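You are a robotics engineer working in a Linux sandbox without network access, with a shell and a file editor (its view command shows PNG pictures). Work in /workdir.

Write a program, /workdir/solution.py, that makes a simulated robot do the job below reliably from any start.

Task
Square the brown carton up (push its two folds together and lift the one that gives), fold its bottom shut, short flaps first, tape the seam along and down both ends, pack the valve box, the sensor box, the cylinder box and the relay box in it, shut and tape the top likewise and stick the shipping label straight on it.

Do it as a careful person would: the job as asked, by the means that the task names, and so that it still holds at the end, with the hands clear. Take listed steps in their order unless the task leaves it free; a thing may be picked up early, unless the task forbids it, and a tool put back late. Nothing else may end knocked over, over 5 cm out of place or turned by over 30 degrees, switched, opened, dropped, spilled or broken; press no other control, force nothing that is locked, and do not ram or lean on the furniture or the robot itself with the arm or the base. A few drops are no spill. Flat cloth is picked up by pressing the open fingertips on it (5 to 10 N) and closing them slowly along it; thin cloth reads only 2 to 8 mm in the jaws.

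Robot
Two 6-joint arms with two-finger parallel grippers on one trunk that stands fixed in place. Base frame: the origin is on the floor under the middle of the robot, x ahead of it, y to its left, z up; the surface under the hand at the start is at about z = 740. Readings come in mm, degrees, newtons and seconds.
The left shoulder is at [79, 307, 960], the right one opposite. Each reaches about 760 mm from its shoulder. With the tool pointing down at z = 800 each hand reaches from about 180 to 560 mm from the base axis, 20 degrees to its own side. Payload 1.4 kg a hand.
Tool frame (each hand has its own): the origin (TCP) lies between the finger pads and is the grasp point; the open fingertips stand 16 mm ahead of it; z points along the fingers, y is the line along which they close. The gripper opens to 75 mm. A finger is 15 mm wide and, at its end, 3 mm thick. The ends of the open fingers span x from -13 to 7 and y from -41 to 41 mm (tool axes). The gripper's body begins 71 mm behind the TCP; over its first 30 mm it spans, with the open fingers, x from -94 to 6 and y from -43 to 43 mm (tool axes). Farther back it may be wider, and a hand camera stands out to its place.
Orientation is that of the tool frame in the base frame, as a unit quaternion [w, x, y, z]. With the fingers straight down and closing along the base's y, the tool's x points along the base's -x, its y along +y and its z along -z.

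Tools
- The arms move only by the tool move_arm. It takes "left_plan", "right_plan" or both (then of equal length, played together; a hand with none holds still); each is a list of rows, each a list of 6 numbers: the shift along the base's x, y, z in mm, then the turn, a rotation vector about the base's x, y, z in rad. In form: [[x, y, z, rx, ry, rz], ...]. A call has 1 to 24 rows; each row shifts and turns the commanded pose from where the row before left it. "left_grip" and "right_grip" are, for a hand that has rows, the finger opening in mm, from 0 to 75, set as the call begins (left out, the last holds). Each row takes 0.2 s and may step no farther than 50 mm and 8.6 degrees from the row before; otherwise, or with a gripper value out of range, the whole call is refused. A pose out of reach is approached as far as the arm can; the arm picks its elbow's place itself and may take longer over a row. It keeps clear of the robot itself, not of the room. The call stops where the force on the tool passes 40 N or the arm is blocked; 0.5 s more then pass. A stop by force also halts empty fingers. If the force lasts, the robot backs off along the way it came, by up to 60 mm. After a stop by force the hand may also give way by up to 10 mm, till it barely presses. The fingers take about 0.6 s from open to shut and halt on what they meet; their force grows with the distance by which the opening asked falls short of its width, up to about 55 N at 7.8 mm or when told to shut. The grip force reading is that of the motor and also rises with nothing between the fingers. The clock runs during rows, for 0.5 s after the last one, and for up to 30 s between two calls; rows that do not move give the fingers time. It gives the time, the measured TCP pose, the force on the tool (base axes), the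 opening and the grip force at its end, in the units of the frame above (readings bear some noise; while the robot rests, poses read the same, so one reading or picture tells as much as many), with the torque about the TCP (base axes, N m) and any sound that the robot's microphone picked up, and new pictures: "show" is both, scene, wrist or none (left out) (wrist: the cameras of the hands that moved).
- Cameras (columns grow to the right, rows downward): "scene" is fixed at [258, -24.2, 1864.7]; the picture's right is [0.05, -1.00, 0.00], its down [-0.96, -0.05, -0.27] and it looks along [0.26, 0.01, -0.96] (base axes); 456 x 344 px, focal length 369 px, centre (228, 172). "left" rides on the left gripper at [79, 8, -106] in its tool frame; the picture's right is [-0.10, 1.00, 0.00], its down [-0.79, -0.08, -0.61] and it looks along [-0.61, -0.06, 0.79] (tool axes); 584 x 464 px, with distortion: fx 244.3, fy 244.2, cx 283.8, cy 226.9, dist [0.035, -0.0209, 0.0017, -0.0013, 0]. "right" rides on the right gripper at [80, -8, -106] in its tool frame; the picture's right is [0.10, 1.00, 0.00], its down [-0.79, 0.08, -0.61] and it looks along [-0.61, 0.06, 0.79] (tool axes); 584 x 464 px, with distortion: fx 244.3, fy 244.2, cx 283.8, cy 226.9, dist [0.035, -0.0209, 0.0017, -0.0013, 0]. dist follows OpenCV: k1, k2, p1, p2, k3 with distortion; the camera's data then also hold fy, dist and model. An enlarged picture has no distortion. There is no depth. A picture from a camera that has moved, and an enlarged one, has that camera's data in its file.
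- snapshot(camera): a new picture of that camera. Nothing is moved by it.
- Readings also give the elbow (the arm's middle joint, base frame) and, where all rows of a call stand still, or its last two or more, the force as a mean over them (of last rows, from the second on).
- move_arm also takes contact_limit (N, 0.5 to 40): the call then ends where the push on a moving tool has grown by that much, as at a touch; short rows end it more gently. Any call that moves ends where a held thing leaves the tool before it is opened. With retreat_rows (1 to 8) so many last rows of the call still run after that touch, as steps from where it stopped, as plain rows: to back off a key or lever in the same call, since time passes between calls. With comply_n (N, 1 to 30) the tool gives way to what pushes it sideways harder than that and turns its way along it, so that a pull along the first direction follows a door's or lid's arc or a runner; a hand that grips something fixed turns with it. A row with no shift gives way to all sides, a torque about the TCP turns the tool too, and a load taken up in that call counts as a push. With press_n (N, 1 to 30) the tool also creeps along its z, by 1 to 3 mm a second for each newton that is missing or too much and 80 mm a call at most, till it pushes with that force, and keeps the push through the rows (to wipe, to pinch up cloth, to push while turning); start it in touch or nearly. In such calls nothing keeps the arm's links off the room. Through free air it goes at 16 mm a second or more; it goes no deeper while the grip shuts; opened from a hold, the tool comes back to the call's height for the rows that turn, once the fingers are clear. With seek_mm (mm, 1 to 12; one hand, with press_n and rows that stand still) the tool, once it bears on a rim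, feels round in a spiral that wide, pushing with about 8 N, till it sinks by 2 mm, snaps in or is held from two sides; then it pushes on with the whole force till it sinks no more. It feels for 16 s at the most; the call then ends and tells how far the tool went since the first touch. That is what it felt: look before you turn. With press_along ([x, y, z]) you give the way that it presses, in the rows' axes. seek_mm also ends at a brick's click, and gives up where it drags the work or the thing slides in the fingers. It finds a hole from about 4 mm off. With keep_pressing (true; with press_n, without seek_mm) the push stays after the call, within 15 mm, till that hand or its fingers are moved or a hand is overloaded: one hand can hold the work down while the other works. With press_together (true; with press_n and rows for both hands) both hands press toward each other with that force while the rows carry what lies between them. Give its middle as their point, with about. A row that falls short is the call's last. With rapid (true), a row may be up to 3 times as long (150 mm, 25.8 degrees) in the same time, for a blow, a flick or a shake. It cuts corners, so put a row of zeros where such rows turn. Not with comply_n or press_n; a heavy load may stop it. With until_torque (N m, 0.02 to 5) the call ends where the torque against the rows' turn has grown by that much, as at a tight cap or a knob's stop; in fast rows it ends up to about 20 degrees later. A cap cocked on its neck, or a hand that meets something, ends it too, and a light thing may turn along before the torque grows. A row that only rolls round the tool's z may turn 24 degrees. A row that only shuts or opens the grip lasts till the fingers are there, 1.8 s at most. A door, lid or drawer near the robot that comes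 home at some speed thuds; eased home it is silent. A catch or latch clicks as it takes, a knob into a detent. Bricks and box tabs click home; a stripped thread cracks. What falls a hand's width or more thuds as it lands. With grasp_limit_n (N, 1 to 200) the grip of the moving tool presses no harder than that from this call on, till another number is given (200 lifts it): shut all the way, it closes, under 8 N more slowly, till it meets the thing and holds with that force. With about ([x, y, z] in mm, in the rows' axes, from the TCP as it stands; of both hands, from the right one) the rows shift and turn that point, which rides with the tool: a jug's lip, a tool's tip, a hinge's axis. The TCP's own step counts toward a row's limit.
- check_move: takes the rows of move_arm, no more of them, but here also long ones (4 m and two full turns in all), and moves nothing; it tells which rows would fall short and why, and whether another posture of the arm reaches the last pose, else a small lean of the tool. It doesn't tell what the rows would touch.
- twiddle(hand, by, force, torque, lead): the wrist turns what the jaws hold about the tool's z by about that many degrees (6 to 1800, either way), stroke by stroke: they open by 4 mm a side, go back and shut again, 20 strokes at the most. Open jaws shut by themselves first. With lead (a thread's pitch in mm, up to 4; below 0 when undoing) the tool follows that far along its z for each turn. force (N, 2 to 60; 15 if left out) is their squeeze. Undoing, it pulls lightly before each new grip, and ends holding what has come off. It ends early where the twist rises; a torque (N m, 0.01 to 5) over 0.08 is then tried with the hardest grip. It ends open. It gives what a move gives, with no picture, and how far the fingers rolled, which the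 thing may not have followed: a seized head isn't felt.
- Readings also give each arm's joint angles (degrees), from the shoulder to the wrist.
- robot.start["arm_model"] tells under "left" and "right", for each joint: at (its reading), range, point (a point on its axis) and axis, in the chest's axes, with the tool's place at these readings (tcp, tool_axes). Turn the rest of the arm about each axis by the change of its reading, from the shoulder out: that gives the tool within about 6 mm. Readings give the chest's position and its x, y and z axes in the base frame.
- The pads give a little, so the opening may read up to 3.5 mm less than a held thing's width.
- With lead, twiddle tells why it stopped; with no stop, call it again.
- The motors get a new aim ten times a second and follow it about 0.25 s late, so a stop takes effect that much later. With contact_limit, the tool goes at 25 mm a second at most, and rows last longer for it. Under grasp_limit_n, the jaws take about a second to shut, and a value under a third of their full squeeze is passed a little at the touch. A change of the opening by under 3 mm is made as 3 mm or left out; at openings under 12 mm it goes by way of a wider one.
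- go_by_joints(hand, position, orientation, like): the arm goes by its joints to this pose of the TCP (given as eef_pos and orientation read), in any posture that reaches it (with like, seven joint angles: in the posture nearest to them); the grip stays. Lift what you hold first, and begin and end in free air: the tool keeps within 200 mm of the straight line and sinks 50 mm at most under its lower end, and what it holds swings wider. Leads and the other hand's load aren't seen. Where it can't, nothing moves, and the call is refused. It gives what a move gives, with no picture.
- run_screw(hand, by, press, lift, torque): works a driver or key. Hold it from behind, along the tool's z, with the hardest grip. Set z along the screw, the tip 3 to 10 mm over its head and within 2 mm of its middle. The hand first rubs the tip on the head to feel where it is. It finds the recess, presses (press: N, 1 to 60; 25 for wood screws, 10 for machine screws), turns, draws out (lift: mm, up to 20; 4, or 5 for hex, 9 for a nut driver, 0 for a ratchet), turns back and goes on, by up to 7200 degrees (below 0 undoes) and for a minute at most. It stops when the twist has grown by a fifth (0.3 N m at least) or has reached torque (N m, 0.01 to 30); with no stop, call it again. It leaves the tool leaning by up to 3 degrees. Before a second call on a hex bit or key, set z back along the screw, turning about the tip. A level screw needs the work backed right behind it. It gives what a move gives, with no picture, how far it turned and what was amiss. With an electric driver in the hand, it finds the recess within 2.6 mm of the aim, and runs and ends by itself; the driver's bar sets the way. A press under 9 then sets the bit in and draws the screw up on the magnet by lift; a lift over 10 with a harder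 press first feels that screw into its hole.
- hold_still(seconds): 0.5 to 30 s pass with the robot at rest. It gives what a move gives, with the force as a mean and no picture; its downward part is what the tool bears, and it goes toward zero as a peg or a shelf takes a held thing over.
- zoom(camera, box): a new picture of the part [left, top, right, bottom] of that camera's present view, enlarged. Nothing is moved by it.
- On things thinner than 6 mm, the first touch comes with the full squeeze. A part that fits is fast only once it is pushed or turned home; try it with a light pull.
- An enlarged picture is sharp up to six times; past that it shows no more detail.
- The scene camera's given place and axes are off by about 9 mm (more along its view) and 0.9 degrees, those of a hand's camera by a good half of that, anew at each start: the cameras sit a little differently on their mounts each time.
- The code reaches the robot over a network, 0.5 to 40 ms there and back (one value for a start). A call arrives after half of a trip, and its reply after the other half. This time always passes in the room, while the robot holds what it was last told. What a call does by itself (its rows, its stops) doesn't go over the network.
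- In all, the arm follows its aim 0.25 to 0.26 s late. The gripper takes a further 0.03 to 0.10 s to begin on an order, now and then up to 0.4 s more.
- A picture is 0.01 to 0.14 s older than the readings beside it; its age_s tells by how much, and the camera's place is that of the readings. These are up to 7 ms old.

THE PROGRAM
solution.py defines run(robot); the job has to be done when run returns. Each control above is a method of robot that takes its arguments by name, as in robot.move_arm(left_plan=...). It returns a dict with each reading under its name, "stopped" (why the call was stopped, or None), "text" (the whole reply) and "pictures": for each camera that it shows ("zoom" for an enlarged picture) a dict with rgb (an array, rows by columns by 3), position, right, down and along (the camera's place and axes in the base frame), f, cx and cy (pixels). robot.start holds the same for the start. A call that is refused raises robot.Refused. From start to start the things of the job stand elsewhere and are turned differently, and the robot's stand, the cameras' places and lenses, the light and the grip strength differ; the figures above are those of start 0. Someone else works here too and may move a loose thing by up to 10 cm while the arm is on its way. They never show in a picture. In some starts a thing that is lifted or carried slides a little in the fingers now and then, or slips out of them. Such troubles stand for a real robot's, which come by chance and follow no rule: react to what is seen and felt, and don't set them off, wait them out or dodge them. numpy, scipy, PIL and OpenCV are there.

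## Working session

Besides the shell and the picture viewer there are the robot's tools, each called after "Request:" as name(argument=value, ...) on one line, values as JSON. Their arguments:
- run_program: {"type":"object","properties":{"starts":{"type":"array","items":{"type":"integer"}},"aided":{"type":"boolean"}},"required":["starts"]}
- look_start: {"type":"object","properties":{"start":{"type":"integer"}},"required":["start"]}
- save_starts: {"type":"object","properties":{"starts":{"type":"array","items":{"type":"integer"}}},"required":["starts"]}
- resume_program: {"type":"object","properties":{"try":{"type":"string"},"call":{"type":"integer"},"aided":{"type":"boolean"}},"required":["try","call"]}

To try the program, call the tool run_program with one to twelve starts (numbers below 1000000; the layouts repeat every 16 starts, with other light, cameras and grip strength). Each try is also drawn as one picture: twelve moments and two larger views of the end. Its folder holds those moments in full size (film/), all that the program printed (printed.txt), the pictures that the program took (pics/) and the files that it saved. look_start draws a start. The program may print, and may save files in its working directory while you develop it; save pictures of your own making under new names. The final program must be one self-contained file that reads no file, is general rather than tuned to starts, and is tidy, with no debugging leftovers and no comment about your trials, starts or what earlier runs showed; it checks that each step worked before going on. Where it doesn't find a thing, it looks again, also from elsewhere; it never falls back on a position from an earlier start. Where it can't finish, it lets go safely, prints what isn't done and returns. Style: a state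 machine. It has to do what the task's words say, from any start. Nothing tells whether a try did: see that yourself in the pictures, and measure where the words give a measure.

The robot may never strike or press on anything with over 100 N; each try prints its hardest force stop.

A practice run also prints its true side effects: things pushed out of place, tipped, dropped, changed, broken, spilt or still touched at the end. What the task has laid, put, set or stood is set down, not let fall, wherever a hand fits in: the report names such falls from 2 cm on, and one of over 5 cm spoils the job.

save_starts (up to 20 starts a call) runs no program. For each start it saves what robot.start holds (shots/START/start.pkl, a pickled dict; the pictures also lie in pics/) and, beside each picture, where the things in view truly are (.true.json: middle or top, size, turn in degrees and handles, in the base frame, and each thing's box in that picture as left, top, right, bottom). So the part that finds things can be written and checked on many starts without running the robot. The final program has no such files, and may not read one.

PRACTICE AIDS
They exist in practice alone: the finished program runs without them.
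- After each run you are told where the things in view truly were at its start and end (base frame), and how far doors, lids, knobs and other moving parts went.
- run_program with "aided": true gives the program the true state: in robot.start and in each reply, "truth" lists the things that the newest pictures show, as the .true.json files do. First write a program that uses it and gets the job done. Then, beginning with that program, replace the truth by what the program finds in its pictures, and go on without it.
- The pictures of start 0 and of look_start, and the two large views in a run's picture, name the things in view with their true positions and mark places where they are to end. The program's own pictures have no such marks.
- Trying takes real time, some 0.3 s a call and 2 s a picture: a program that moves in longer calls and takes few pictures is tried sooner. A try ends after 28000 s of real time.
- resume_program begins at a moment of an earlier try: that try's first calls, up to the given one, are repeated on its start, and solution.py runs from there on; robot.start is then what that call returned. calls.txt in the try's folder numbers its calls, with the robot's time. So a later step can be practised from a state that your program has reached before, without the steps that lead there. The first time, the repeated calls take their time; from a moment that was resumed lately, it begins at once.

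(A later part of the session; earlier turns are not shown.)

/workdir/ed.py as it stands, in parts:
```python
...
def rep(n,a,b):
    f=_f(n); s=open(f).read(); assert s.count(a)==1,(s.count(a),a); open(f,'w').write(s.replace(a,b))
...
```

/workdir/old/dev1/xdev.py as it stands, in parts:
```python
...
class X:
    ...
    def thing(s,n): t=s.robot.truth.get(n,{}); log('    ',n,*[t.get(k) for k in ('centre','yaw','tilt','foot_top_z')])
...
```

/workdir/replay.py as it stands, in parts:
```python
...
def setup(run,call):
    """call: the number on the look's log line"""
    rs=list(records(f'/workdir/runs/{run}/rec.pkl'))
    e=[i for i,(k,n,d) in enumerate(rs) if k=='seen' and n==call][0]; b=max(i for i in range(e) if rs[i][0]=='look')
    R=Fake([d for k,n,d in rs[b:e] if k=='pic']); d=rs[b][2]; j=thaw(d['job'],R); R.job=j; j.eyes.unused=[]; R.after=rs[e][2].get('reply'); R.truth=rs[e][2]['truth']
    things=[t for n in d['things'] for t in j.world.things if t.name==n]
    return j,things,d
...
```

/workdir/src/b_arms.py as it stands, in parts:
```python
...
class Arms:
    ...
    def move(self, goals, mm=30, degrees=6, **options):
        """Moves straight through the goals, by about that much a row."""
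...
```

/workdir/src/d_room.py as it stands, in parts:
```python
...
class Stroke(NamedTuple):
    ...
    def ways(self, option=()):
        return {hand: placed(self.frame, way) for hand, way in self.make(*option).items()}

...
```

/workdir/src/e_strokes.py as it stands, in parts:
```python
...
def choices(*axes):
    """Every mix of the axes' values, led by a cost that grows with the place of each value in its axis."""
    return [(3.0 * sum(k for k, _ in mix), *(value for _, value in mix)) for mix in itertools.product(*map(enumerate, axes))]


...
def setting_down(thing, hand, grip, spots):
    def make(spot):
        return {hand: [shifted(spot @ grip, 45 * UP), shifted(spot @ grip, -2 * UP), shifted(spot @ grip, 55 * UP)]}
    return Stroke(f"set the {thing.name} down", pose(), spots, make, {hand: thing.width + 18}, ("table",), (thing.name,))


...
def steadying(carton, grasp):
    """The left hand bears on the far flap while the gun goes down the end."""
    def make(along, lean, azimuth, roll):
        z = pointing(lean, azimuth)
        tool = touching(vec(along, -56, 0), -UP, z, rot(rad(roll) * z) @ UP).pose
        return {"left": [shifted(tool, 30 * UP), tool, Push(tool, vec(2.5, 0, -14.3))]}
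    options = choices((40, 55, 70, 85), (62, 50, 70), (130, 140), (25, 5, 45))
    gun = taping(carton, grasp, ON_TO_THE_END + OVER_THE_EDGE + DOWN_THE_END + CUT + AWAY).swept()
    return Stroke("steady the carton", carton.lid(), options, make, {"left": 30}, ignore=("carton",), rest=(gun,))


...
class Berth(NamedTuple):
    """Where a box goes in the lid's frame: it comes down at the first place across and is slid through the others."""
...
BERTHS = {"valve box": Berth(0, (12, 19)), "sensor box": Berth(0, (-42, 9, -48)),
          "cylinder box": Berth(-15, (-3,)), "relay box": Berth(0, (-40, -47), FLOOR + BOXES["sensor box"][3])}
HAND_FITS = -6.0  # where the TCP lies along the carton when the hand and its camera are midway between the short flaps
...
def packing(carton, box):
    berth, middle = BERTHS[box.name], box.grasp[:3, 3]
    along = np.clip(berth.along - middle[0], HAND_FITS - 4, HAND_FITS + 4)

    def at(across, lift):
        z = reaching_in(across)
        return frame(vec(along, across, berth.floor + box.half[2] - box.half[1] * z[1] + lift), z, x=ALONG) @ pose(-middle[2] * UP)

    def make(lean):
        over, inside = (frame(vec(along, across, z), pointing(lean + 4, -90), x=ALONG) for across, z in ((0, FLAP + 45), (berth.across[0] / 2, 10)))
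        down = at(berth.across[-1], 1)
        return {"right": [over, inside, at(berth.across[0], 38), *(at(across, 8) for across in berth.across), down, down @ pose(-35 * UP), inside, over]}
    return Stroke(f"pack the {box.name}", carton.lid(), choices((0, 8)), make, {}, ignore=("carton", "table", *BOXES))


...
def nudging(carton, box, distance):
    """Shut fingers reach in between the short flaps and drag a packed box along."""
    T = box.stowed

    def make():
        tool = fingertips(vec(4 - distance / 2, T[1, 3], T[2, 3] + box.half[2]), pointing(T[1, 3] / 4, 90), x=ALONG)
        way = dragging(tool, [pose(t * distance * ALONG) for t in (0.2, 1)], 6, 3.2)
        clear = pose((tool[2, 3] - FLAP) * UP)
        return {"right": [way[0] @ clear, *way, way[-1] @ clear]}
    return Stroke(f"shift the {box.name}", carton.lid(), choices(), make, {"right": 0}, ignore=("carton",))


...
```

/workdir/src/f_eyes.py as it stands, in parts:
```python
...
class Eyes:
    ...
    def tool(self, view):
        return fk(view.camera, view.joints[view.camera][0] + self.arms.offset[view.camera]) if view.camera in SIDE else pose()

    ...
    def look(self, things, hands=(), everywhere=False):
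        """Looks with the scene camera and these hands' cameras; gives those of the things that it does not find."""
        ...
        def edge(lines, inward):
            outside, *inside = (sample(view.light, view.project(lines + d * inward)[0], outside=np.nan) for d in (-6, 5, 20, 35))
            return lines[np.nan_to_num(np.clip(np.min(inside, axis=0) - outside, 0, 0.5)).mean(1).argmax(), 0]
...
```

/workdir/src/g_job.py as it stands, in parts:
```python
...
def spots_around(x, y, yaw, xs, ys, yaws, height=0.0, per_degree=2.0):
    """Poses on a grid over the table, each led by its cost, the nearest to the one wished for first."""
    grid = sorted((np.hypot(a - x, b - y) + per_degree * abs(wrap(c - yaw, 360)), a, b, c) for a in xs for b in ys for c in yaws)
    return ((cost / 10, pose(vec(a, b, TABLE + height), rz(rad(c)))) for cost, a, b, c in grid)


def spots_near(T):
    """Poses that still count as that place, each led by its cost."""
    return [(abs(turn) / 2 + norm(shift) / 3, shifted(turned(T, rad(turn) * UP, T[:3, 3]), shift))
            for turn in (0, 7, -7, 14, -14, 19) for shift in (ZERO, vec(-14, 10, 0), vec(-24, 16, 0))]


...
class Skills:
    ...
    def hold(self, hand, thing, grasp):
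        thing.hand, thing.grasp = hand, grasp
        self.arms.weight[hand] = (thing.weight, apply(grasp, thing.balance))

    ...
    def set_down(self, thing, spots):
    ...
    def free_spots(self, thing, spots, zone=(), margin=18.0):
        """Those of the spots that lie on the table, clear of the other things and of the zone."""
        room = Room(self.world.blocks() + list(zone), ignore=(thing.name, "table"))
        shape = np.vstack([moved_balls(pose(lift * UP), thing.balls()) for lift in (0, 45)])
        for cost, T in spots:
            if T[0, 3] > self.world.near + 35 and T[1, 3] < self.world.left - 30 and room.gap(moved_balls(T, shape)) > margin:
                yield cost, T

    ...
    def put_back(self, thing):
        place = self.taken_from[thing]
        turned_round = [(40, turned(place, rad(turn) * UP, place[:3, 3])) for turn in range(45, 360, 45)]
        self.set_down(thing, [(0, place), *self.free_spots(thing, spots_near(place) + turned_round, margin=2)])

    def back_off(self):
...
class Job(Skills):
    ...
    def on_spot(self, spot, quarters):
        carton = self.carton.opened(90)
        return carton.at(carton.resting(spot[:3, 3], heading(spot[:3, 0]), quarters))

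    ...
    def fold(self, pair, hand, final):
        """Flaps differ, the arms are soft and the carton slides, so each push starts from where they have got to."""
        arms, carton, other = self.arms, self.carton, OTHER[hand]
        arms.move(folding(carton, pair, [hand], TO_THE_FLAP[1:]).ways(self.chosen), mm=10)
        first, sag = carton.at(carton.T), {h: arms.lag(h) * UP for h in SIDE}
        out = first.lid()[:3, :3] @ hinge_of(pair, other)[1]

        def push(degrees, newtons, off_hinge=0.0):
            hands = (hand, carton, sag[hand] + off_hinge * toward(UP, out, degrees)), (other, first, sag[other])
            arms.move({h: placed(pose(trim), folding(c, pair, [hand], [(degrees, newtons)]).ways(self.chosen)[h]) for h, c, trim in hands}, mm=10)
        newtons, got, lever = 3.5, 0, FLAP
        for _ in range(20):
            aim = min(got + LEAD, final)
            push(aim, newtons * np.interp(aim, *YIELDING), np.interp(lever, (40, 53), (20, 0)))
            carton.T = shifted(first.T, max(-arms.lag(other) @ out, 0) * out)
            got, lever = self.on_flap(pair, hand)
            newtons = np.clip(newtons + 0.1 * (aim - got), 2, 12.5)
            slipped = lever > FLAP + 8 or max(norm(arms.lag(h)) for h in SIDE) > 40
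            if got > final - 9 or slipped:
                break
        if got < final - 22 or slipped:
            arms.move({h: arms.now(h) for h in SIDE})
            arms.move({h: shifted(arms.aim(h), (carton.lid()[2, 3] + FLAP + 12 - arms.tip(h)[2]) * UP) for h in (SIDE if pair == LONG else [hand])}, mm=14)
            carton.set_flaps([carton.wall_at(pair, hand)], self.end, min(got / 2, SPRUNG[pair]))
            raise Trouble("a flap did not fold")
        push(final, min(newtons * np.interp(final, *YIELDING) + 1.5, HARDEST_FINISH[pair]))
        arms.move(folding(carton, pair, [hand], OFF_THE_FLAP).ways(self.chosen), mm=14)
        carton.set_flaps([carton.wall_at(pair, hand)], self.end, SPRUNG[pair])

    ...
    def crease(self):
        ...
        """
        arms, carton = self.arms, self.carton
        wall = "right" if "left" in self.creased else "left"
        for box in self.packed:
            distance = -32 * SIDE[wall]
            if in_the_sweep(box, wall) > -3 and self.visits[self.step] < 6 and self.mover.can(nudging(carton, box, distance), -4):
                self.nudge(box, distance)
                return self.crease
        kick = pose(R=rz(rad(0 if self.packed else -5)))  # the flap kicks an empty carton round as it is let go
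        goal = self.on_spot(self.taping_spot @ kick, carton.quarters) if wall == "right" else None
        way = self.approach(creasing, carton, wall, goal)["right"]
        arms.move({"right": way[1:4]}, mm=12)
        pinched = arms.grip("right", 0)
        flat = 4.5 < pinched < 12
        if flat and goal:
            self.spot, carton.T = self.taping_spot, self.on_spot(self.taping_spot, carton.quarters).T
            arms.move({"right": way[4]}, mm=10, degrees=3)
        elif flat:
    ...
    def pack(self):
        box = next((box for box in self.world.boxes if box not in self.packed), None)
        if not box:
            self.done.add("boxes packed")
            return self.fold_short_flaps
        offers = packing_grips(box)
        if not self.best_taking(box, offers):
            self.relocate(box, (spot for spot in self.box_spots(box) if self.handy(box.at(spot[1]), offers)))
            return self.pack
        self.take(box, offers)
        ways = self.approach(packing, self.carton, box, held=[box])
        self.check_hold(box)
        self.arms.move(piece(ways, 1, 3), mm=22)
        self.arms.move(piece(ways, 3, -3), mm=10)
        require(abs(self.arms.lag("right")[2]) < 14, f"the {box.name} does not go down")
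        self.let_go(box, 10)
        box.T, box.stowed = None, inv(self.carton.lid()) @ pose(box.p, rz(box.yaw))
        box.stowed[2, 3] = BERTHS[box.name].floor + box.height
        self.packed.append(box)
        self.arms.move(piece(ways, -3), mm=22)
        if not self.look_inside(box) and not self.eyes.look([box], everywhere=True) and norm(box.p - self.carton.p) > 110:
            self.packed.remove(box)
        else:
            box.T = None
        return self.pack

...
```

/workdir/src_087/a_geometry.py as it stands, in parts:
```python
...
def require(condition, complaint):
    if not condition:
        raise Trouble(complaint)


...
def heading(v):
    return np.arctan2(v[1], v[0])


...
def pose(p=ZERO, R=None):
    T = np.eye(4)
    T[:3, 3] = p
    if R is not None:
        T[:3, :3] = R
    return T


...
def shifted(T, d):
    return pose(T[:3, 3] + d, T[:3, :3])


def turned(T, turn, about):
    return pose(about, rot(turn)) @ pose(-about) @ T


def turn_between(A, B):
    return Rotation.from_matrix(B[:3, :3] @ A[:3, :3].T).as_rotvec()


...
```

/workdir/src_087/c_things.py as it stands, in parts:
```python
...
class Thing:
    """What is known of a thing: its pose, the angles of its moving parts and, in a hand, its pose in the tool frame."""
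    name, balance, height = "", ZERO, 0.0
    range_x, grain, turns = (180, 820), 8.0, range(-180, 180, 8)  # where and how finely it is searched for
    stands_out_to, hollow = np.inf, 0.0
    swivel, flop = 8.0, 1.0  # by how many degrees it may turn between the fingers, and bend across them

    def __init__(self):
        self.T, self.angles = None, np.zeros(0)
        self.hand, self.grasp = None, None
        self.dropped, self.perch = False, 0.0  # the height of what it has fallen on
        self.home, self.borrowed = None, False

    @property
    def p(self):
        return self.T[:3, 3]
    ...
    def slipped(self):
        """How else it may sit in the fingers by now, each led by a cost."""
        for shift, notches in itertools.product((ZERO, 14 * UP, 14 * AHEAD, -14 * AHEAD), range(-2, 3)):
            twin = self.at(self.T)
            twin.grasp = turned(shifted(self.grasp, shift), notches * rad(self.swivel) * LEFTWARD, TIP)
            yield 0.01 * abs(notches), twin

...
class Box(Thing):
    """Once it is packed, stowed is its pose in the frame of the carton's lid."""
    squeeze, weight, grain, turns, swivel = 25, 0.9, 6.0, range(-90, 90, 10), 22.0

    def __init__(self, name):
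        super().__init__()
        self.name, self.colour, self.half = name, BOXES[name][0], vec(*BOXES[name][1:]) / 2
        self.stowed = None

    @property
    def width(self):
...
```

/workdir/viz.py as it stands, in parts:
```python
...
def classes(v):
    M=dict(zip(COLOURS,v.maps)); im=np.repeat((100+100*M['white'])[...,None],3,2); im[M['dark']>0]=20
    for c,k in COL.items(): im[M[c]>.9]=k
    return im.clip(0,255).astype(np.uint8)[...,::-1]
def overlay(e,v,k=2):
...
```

```bash
cd /workdir && cp -r src src_091 && cat ed.py && cat > e1.py <<'E'
from ed import *
rep('e','''"cylinder box": Berth(-15, (-3,))''','''"cylinder box": Berth(-15, (2,))''')
rep('e','''    berth, middle = BERTHS[box.name], box.grasp[:3, 3]
    along = np.clip(berth.along - middle[0], HAND_FITS - 4, HAND_FITS + 4)
''','''    berth, depth = BERTHS[box.name], box.hold(0)[2] - 4  # the hand sags as it takes a box
    along = np.clip(berth.along - box.grasp[0, 3], HAND_FITS - 4, HAND_FITS + 4)
''')
rep('e','''@ pose(-middle[2] * UP)''','''@ pose(-depth * UP)''')
rep('c','''        for shift, notches in itertools.product((ZERO, 14 * UP, 14 * AHEAD, -14 * AHEAD), range(-2, 3)):''','''        for shift, notches in itertools.product((ZERO, *self.slides), range(-2, 3)):''')
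rep('c','''    swivel, flop = 8.0, 1.0  # by how many degrees it may turn between the fingers, and bend across them
''','''    swivel, flop = 8.0, 1.0  # by how many degrees it may turn between the fingers, and bend across them
    slides = 14 * UP, 14 * AHEAD, -14 * AHEAD
''')
rep('c','''    squeeze, weight, grain, turns, swivel = 25, 0.9, 6.0, range(-90, 90, 10), 22.0''','''    squeeze, weight, grain, turns, swivel, slides = 25, 0.9, 6.0, range(-90, 90, 10), 22.0, ()''')
rep('g','''        require(abs(self.arms.lag("right")[2]) < 14, f"the {box.name} does not go down")
''','''        for across in (7, -7):
            if self.arms.lag("right")[2] < -12:  # a finger has landed on another box
                aside = shifted(ways["right"][-4].pose, across * self.carton.T[:3, 1])
                self.arms.move({"right": [shifted(self.arms.aim("right"), 42 * UP), shifted(aside, 42 * UP), aside]}, mm=12)
        require(abs(self.arms.lag("right")[2]) < 15, f"the {box.name} does not go down")
''')
rep('g','''        place = self.taken_from[thing]
        turned_round = [(40, turned(place, rad(turn) * UP, place[:3, 3])) for turn in range(45, 360, 45)]
        self.set_down(thing, [(0, place), *self.free_spots(thing, spots_near(place) + turned_round, margin=2)])
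''','''        """Sets a held thing down where it came from; failing that, on the nearest free spot that the hand reaches."""
        def reaches(spots, need):
            return self.mover.can(setting_down(thing, thing.hand, inv(thing.grasp), spots), need)
        place = self.taken_from[thing]
        spots = [(0, place), *self.free_spots(thing, spots_near(place), margin=2)]
        if not reaches(spots, -4):
            table = spots_around(*place[:2, 3], deg(heading(place[:3, 0])), range(300, 640, 30), range(-700, 340, 30), range(0, 360, 30), thing.height, 0.5)
            spots = list(itertools.islice((spot for spot in self.free_spots(thing, table) if reaches([spot], 8)), 5))
        self.set_down(thing, spots)
''')
rep('e','''choices((40, 55, 70, 85), (62, 50, 70), (130, 140), (25, 5, 45))''','''choices((58, 72, 44), (62, 50, 70), (130, 140), (30, 45, 10))''')
rep('g','''        kick = pose(R=rz(rad(0 if self.packed else -5)))  # the flap kicks an empty carton round as it is let go
        goal = self.on_spot(self.taping_spot @ kick, carton.quarters)''','''        aim_off = pose(R=rz(rad(3.5 if self.packed else -5)))  # a full carton lags; an empty one is kicked round by the flap that is let go
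        goal = self.on_spot(self.taping_spot @ aim_off, carton.quarters)''')
rep('e','''        clear = pose((tool[2, 3] - FLAP) * UP)
        return {"right": [way[0] @ clear, *way, way[-1] @ clear]}''','''        clear, back = pose((tool[2, 3] - FLAP) * UP), -0.6 * max(distance, 0) * ALONG
        return {"right": [way[0] @ clear, *way[:-1], shifted(way[-2], back + 16 * UP), shifted(way[-1], back) @ clear]}''')
rep('e','''    """Shut fingers reach in between the short flaps and drag a packed box along."""''','''    """Shut fingers reach in between the short flaps, drag a packed box along and come out without lifting a flap by its edge."""''')
rep('g','''            if got > final - 9 or slipped:
                break
''','''            jammed = newtons > 11.5 and got < 33
            if got > final - 9 or slipped or jammed:
                break
        if jammed and (pair, hand) == (LONG, "left"):  # a short flap stands in its way
            self.state, self.creased = self.crease, set()
''')
E
./py e1.py && (timeout 560 ./py dry.py > dry.out 2>&1; tail -20 dry.out | cut -c1-200)
```

```text
"""helpers for editing the sources"""
import re,glob
def _f(n): return glob.glob(f'/workdir/src/{n}_*.py')[0] if len(n)==1 else n
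def rep(n,a,b):
    f=_f(n); s=open(f).read(); assert s.count(a)==1,(s.count(a),a); open(f,'w').write(s.replace(a,b))
def fun(n,new,name=None,after=None):
    """replace (or add after another) a function / method / class"""
    f=_f(n); s=open(f).read(); new=new.strip('\n')
    name=name or re.search(r'(?:def|class) (\w+)',new).group(1); key=after or name
    ind=re.match(' *',new).group(0) if new else ' *'
    ms=list(re.finditer(rf'^({ind})(?:def|class) {key}\b.*\n',s,re.M)); assert len(ms)==1,(key,len(ms)); m=ms[0]; ind=m.group(1)
    e=m.end()+re.match(rf'(?:\n*{ind} +\S.*\n)*',s[m.end():]).end(); gap='\n' if ind else '\n\n'
    s=s[:e]+gap+new+'\n'+s[e:] if after else (s[:m.start()]+new+'\n'+s[e:] if new else s[:m.start()-len(gap)]+s[e:])
    open(f,'w').write(s)
1 f(450,-70,92) o(450,-70,92) s(430,-130,118) t(450,-150,131) p(440,-230,112) pack 3 gun 0/0 sim 632 calls 325 pics 129 cpu 21 check_label
0 f(450,-70,92) o(450,-70,92) s(430,-130,118) t(450,-150,131) p(440,-230,112) pack 3 gun 1/1 sim 670 calls 353 pics 136 cpu 22 check_label
3 f(450,-30,76) o(450,-70,92) s(430,-130,118) t(430,-150,128) p(440,-230,112) pack 2 gun 0/0 sim 599 calls 295 pics 123 cpu 22 check_label
2 f(450,-70,92) o(450,-70,92) s(430,-130,118) t(450,-150,131) p(440,-230,112) pack 3 gun 0/0 sim 605 calls 315 pics 127 cpu 25 check_label
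5 f(435,-50,84) o(450,-70,92) s(430,-130,118) t(450,-150,131) p(440,-230,112) pack 3 gun 0/0 sim 611 calls 312 pics 127 cpu 17 check_label
4 f(405,-210,92) o(405,-210,100) s(420,-250,112) t(430,-170,128) p(430,-230,112) pack 2 gun 1/1 sim 648 calls 336 pics 132 cpu 27 check_label
6 f(375,-150,92) o(375,-150,92) s(400,-210,118) t(430,-190,128) p(440,-230,112) pack 2 gun 0/0 sim 626 calls 324 pics 129 cpu 20 check_label
7 f(450,-130,92) o(450,-130,92) s(460,-130,118) t(460,-150,131) p(460,-230,112) pack 4 gun 1/1 sim 672 calls 347 pics 134 cpu 28 check_label
8 f(450,-70,92) o(450,-70,92) s(430,-130,118) t(450,-150,131) p(440,-230,112) pack 3 gun 0/0 sim 640 calls 334 pics 131 cpu 20 check_label
9 f(435,-70,92) o(435,-70,92) s(430,-130,118) t(450,-150,131) p(440,-230,112) pack 2 gun 0/0 sim 627 calls 325 pics 129 cpu 21 check_label
10 f(450,-70,92) o(450,-70,92) s(450,-130,118) t(450,-150,131) p(450,-230,112) pack 4 gun 1/1 sim 696 calls 368 pics 138 cpu 29 check_label
11 f(390,-90,84) o(405,-130,100) s(430,-150,118) t(430,-150,128) p(440,-230,112) pack 4 gun 0/0 sim 634 calls 322 pics 129 cpu 34 check_label
12 f(420,-210,92) o(420,-230,92) s(420,-230,118) t(430,-190,128) p(440,-230,120) pack 2 gun 0/0 sim 623 calls 316 pics 127 cpu 41 check_label
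13 f(450,-70,92) o(450,-70,92) s(430,-130,118) t(450,-150,131) p(440,-230,112) pack 3 gun 0/0 sim 618 calls 325 pics 129 cpu 23 check_label
14 f(435,-70,92) o(435,-70,92) s(430,-130,118) t(450,-150,131) p(440,-230,112) pack 3 gun 0/0 sim 598 calls 313 pics 127 cpu 18 check_label
15 f(450,-70,92) o(450,-70,92) s(430,-130,118) t(450,-150,131) p(440,-230,112) pack 4 gun 0/0 sim 653 calls 333 pics 131 cpu 24 check_label
```

```bash
cd /workdir && for k in 1 2; do W=200 ./ctx 091_start26 9 1 $k; echo ---; done; W=200 ./ctx 091_start28 6 22 1 | grep -v "back_off\|park"; cat stub.py
```

```text
== [171] tape t258 wall253 pics34
 [172] approach t261 L lag[0 0 2] F[0 0 0] g0.0 | (439,-157,866) y132 roll180 sq87 lb99 rb96 fb47 bb48
 [173] approach t262 L lag[1 0 5] F[-1 1 1] g60.2 
 [176] look l cpu0.7 carton (439,-159,867) y132 roll-180 sq87 lb93 rb96 fb46 bb47 err [-0.3 -1.9 0.9] [0 0.1 -0.1] 419/453;
 [177] hold_flaps_shut t265 L lag[6 -4 13] F[0 1 -4] g60.5 | (439,-157,866) y132 roll180 sq87 lb99 rb96 fb67 bb68
 [178] hold_flaps_shut t267 L lag[7 -5 4] F[3 -3 -16] g29.0 | (439,-158,866) y132 roll180 sq87 lb99 rb96 fb90 bb90
 [181] tape t278 R lag[-2 1 4] F[0 0 0] g21.8 roller goal[-151 0 -58] true[-149 2 -63] | (439,-158,866) y132 roll-180 sq87 lb99 rb96 fb90 bb90
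 reconsider tape gun 0.63 same 
 [185] look lr cpu9.0 carton (439,-159,867) y132 roll180 sq87 lb93 rb97 fb90 bb90 lt-2 err [-0.2 -1.5 0.4] [0.1 0 0] 344/361; tape gun (571,-330,989) y-154 err [-7 -9.5 -1.9] [-12.1 12.7 -1.7] 59/85;
!! tape: the tape gun has slid in the fingers
 [186] back_off t289 L lag[-9 9 -14] F[-2 2 -1] g29.5 R lag[0 0 1] F[0 0 0] g21.8 roller goal[-154 56 -60] true[-148 6 -64] | (442,-161,866) y132 roll180 sq87 lb99 rb96 fb83 bb84
---
 [216] take t334 R lag[0 -1 1] F[0 0 -1] g21.8 roller goal[-528 129 -104] true[-527 130 -109] 
== [216] tape t334 wall448 pics48
 [217] approach t336 L lag[0 -1 1] F[0 0 0] g29.5 | (441,-160,866) y131 roll-180 sq87 lb99 rb96 fb53 bb53 lt-3
 [218] approach t338 L lag[0 -1 1] F[0 0 0] g59.5 
 [221] look l cpu0.7 carton (441,-162,867) y132 roll-180 sq87 lb92 rb96 fb91 bb90 lt-3 err [0.2 -1.4 1.1] [0.1 0.1 0.2] 349/389;
 [222] hold_flaps_shut t342 L lag[0 3 6] F[0 0 -13] g29.5 | (442,-161,866) y132 roll180 sq87 lb99 rb96 fb90 bb90 lt-3
 [225] tape t353 R lag[-2 0 5] F[-1 0 1] g21.8 roller goal[-151 0 -58] true[-140 -7 -55] 
 reconsider tape gun 0.59 same 
 [229] look lr cpu6.4 carton (441,-162,866) y131 roll-180 sq87 lb92 rb96 fb90 bb92 lt-3 err [-0.5 -0.8 -0.1] [-0.1 0.2 -0.1] 347/364; tape gun (575,-326,994) y-157 err [-4.8 -12.4 -3] [-12.4 10.8 -0.8
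!! tape: the tape gun has slid in the fingers
 [230] back_off t362 L lag[-10 10 -14] F[-3 3 0] g29.5 R lag[0 -1 1] F[-1 0 0] g21.8 roller goal[-150 45 -56] true[-141 -2 -56] | (442,-161,866) y132 roll180 sq87 lb99 rb96 fb83 bb83 lt-3
---
 [233] look lr cpu0.6 carton (398,-230,818) y119 roll-90 sq87 lb94 rb92 fb91 bb91 lt3 ft3 err [-1.3 -3.3 -0.5] [-0.2 0.1 -0.9] 326/331;
 [234] carry t377 L lag[2 3 -6] F[5 -7 -1] g49.9 R lag[0 0 3] F[-5 6 -1] g0.0 | (400,-227,819) y119 roll-90 sq87 lb98 rb96 fb90 bb90 ft3
 [235] carry t382 L lag[4 -2 2] F[0 0 0] g49.9 R lag[1 0 1] F[0 0 0] g0.0 | (434,-229,792) y118 roll0 sq87 lb97 rb94 fb90 bb90 ft3
 [239] look lr cpu0.6 carton (432,-232,792) y117 roll0 sq87 lb94 rb92 fb91 bb91 lt3 ft2 bt3 err [-1.9 -3.3 0] [-0.2 0.2 -0.9] 290/307;
== [239] turn_over t383 wall533 pics60
== [239] pack t383 wall533 pics60
!! pack: no clear way to take the valve box
 [248] look lr cpu0.6 carton (432,-232,792) y117 roll0 sq87 lb94 rb92 fb91 bb91 lt4 err [-2.3 -3.3 0.1] [-0.2 0.2 -0.9] 440/454;
 [252] look cpu0.2 tape gun (512,-654,769) y15 err ? 177/177; valve box (333,147,758) y33 err [1.3 0.5 0] [0.1 0 3.3] 52/52; sensor box (660,172,754) y48 err [5.1 -5.4 0] [0 0 -0.4] 44/44; cylinder bo
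 [253] look cpu0.2 carton (431,-233,792) y117 roll0 sq87 lb94 rb92 fb91 bb91 lt4 err [-3.2 -3.2 0] [-0.2 0.1 -0.6] 294/296;
== [253] pack t396 wall549 pics65
 [254] approach t400 L lag[3 0 4] F[0 1 3] g49.9 | (434,-229,792) y118 roll0 sq87 lb96 rb92 fb90 bb90
 [255] approach t400 L lag[3 0 4] F[0 0 3] g74.9 
 [258] look l cpu0.4 valve box (335,146,758) y30 err [2.8 -0.4 0.1] [0.2 0.2 0.2] 70/70;
 [259] approach t402 L lag[2 0 3] F[0 0 2] g74.9 
 [260] take t404 L lag[2 -1 1] F[0 0 1] g74.9 
 [261] grip t406 L lag[2 -1 3] F[0 0 2] g44.8 
 [262] take t408 L lag[1 -1 2] F[0 0 1] g44.8 
 [263] set_down t411 L lag[1 -3 2] F[0 0 1] g44.8 
 [264] set_down t413 L lag[3 -2 -1] F[0 0 -2] g44.8 
 [265] set_down t413 L lag[0 1 -1] F[0 0 -1] g44.8 
 [266] let_go t414 L lag[0 0 -1] F[0 0 0] g64.6 
 [267] set_down t416 L lag[0 -3 2] F[0 0 1] g64.6 
== [267] pack t416 wall570 pics67
 [269] approach t422 L lag[0 1 0] F[0 0 1] g64.6 R lag[1 2 3] F[0 0 1] g0.0 
import sys; sys.path.insert(0,'/workdir')
from harness import play
def run(robot): play(robot,mishaps=4)
```

```bash
cd /workdir && cat replay.py pv.py; ./py pv.py 3 1 091_start26:185,229; ./lg 091_start26 230 300 | grep "look lr.*tape gun\|roller goal" | head -12 | cut -c1-260
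```

```text
"""replays a recorded look offline: j,views,d = setup(run,call)"""
import sys; sys.path[:0]=['/workdir/src','/workdir']
from harness import *
class Fake:
    class Refused(Exception): pass
    def __init__(s,pics): s.pics=pics; s.job=None
    def nxt(s):
        d=s.pics.pop(0); p=dict(d['pic']); p['rgb']=cv2.imdecode(np.frombuffer(p['rgb'],np.uint8),1); return {'pictures':{d['key']:p}}
    def snapshot(s,camera): return s.nxt()
    def zoom(s,camera,box): return s.nxt()
    def hold_still(s,seconds): return s.after or s.job.arms.reply
def setup(run,call):
    """call: the number on the look's log line"""
    rs=list(records(f'/workdir/runs/{run}/rec.pkl'))
    e=[i for i,(k,n,d) in enumerate(rs) if k=='seen' and n==call][0]; b=max(i for i in range(e) if rs[i][0]=='look')
    R=Fake([d for k,n,d in rs[b:e] if k=='pic']); d=rs[b][2]; j=thaw(d['job'],R); R.job=j; j.eyes.unused=[]; R.after=rs[e][2].get('reply'); R.truth=rs[e][2]['truth']
    things=[t for n in d['things'] for t in j.world.things if t.name==n]
    return j,things,d
def relook(run,call):
    j,things,d=setup(run,call); out=j.eyes.look(things,d['hands'],*d['a'],**d['k']); T=j.arms.robot.truth
    print(run,call,*[f'{t.name} {say(t)}'+(' MISSING' if t in out else '')+(f' err {wrong(t,true_thing(T,t))}' if T and t.T is not None else '')+' %d/%d;'%j.eyes.tally.get(t.name,(0,0)) for t in things]); return j
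"""pv.py cols scale run:call[,call..] ...: montage of chosen recorded pictures"""
import sys; from recview import *
ims=[]
for a in sys.argv[3:]:
    r,cs=a.split(':'); cs=[int(c) for c in cs.split(',')]
    for k,n,d in records(r):
        if k=='pic' and n in cs:
            im=cv2.imdecode(np.frombuffer(d['pic']['rgb'],np.uint8),1)[...,::-1].copy(); cv2.putText(im,f'{r} {n}',(5,25),0,.8,(0,255,255),2); ims.append(im)
sheet(ims,int(sys.argv[1]),float(sys.argv[2]))
 [230] back_off t362 L lag[-10 10 -14] F[-3 3 0] g29.5 R lag[0 -1 1] F[-1 0 0] g21.8 roller goal[-150 45 -56] true[-141 -2 -56] | (442,-161,866) y132 roll180 sq87 lb99 rb96 fb83 bb83 lt-3
 [243] set_down t384 R lag[-4 -1 -8] F[0 0 -1] g21.8 roller goal[-537 129 -106] true[-525 122 -145] | (441,-160,866) y132 roll180 sq88 lb92 rb97 fb91 bb91 lt-4
 [244] set_down t385 R lag[-11 4 -14] F[0 0 -8] g22.0 roller goal[-537 129 -153] true[-541 117 -146] 
 [245] set_down t386 R lag[0 1 0] F[0 0 -5] g21.8 roller goal[-542 121 -128] true[-543 119 -147] 
 [272] take t416 R lag[-1 -3 3] F[0 -1 0] g21.8 roller goal[-545 140 -105] true[-544 138 -113] | (455,-147,866) y131 roll180 sq87 lb91 rb97 fb93 bb80
 [282] tape t438 R lag[2 -2 1] F[0 0 0] g21.8 roller goal[-151 0 -58] true[-145 -4 -50] 
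 [286] look lr cpu8.4 carton (456,-148,866) y131 roll-180 sq87 lb91 rb97 fb91 bb92 err [-0.1 -0.5 0] [0 0.1 0] 346/369; tape gun (599,-304,1001) y144 err [3.4 -4 -3.1] [-0.4 0.4 0] 84/123;
 [287] tape t449 R lag[5 -1 9] F[0 0 1] g21.8 roller goal[-151 0 -58] true[-138 0 -64] 
 [288] tape t453 R lag[8 -1 6] F[0 0 -7] g21.8 roller goal[-93 0 12] true[-84 7 11] | (456,-147,866) y132 roll-180 sq88 lb99 rb96 fb90 bb90
 [289] tape t455 R lag[-1 7 4] F[0 0 -7] g21.8 roller goal[-70 0 12] true[-72 4 12] 
 [290] tape t456 R lag[-2 8 4] F[0 0 -6] g21.8 roller goal[-38 -2 12] true[-42 2 12] 
 [291] tape t457 R lag[-2 8 3] F[0 1 -7] g21.8 roller goal[-11 -3 13] true[-16 2 12] 
```

View /workdir/v/a.png

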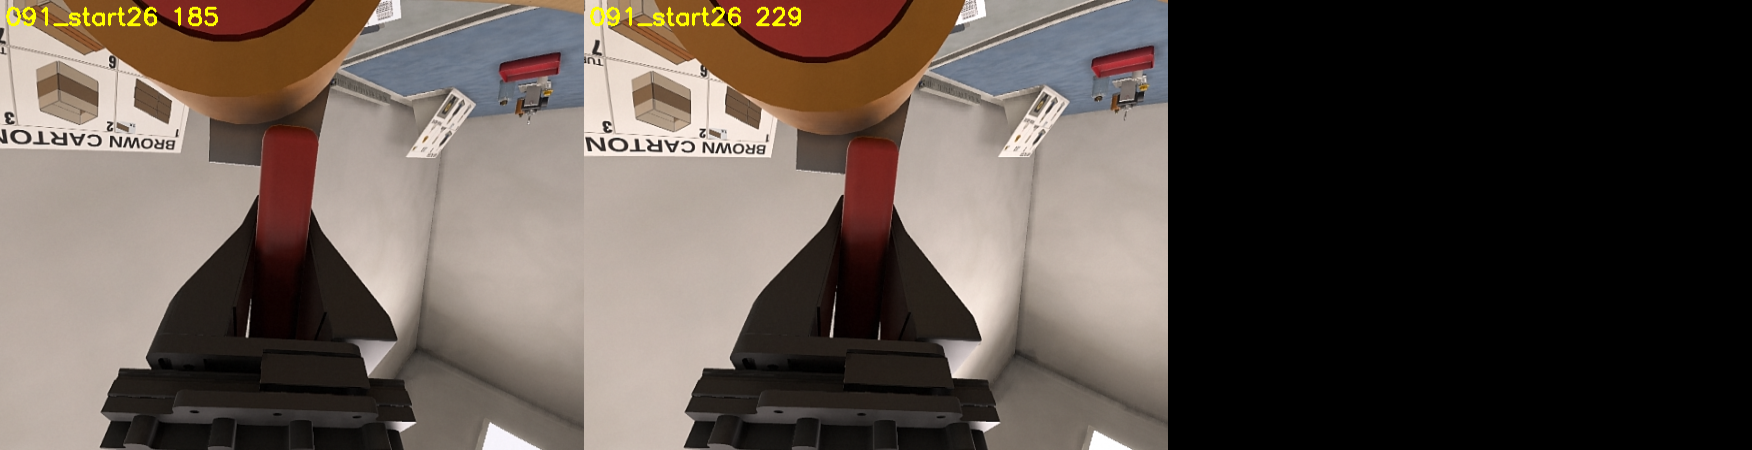

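```bash
cd /workdir && cat viz.py | head -40; cat recview.py | head -30
```

```text
import sys; sys.path.insert(0,'/workdir/src')
from f_eyes import *
COL=dict(brown=(150,100,50),orange=(255,130,0),yellow=(255,255,0),red=(255,0,0),green=(0,220,0),blue=(0,80,255))
def classes(v):
    M=dict(zip(COLOURS,v.maps)); im=np.repeat((100+100*M['white'])[...,None],3,2); im[M['dark']>0]=20
    for c,k in COL.items(): im[M[c]>.9]=k
    return im.clip(0,255).astype(np.uint8)[...,::-1]
def overlay(e,v,k=2):
    im=(v.rgb*150).clip(0,255).astype(np.uint8)[...,::-1]; h=v.hidden(e.arms.offset); im=cv2.resize(im,None,fx=k,fy=k)
    cv2.drawContours(im,[c*k for c in cv2.findContours(np.uint8(h),cv2.RETR_LIST,1)[0]],-1,(255,0,255),1)
    for t,rim in v.outlines(e.world.known(),h).items():
        if not len(rim.part): continue
        m=v.misses(rim,3*np.hypot(.8,.8*rim.scale))
        for p,x in zip(rim.pixel,m): cv2.circle(im,tuple(np.int32((p+.5)*k)),2,(0,0,255) if np.isnan(x) else (0,255,0),-1)
    return im
"""recview.py try first last [cols scale]: montage of the recorded pictures"""
import sys,glob,pickle,cv2,numpy as np
def records(f):
    with open(glob.glob(f'/workdir/runs/{f}*/rec.pkl')[0],'rb') as h:
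        while True:
            try: yield pickle.load(h)
            except Exception: return
def sheet(ims,cols,s=1.,name='/workdir/v/a.png'):
    W,H=int(584*s),int(450*s); ims=[cv2.resize(i,(W,H),interpolation=cv2.INTER_AREA) for i in ims]; ims+=[ims[0]*0]*(-len(ims)%cols)
    cv2.imwrite(name,np.vstack([np.hstack(ims[i:i+cols]) for i in range(0,len(ims),cols)]))
if __name__=='__main__':
    a=sys.argv; ims=[]
    for k,n,d in records(a[1]):
        if k=='pic' and int(a[2])<=n<=int(a[3]):
            im=cv2.imdecode(np.frombuffer(d['pic']['rgb'],np.uint8),1)[...,::-1].copy(); cv2.putText(im,f'{n} {d["args"].get("camera","")}',(5,25),0,.9,(0,255,255),2); ims.append(im)
    sheet(ims,int(a[4]) if len(a)>4 else 4,float(a[5]) if len(a)>5 else .7)
```

```bash
cd /workdir && cat > t1.py <<'E'
from replay import *
import viz
run,call=sys.argv[1],int(sys.argv[2])
j,things,d=setup(run,call); g0=j.gun.grasp.copy()
j.eyes.look(things,d['hands']); e=j.eyes
print(j.gun.grasp[:3,3]-g0[:3,3],deg(turn_between(g0,j.gun.grasp)))
vs=list(e.latest.values()); b=[cv2.resize(viz.overlay(e,v),(640,500),interpolation=cv2.INTER_AREA) for v in vs]
j.gun.grasp=g0; e.place(vs)
a=[cv2.resize(viz.overlay(e,v),(640,500),interpolation=cv2.INTER_AREA) for v in vs]
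cv2.imwrite('v/a.png',np.vstack([np.hstack(a),np.hstack(b),np.hstack([cv2.resize(viz.classes(v),(640,500)) for v in vs])]))
E
./py t1.py 091_start26 185
```

```text
[ 11.5  -0.1 -12.7] [-0.4 16.9 -0.3]
```

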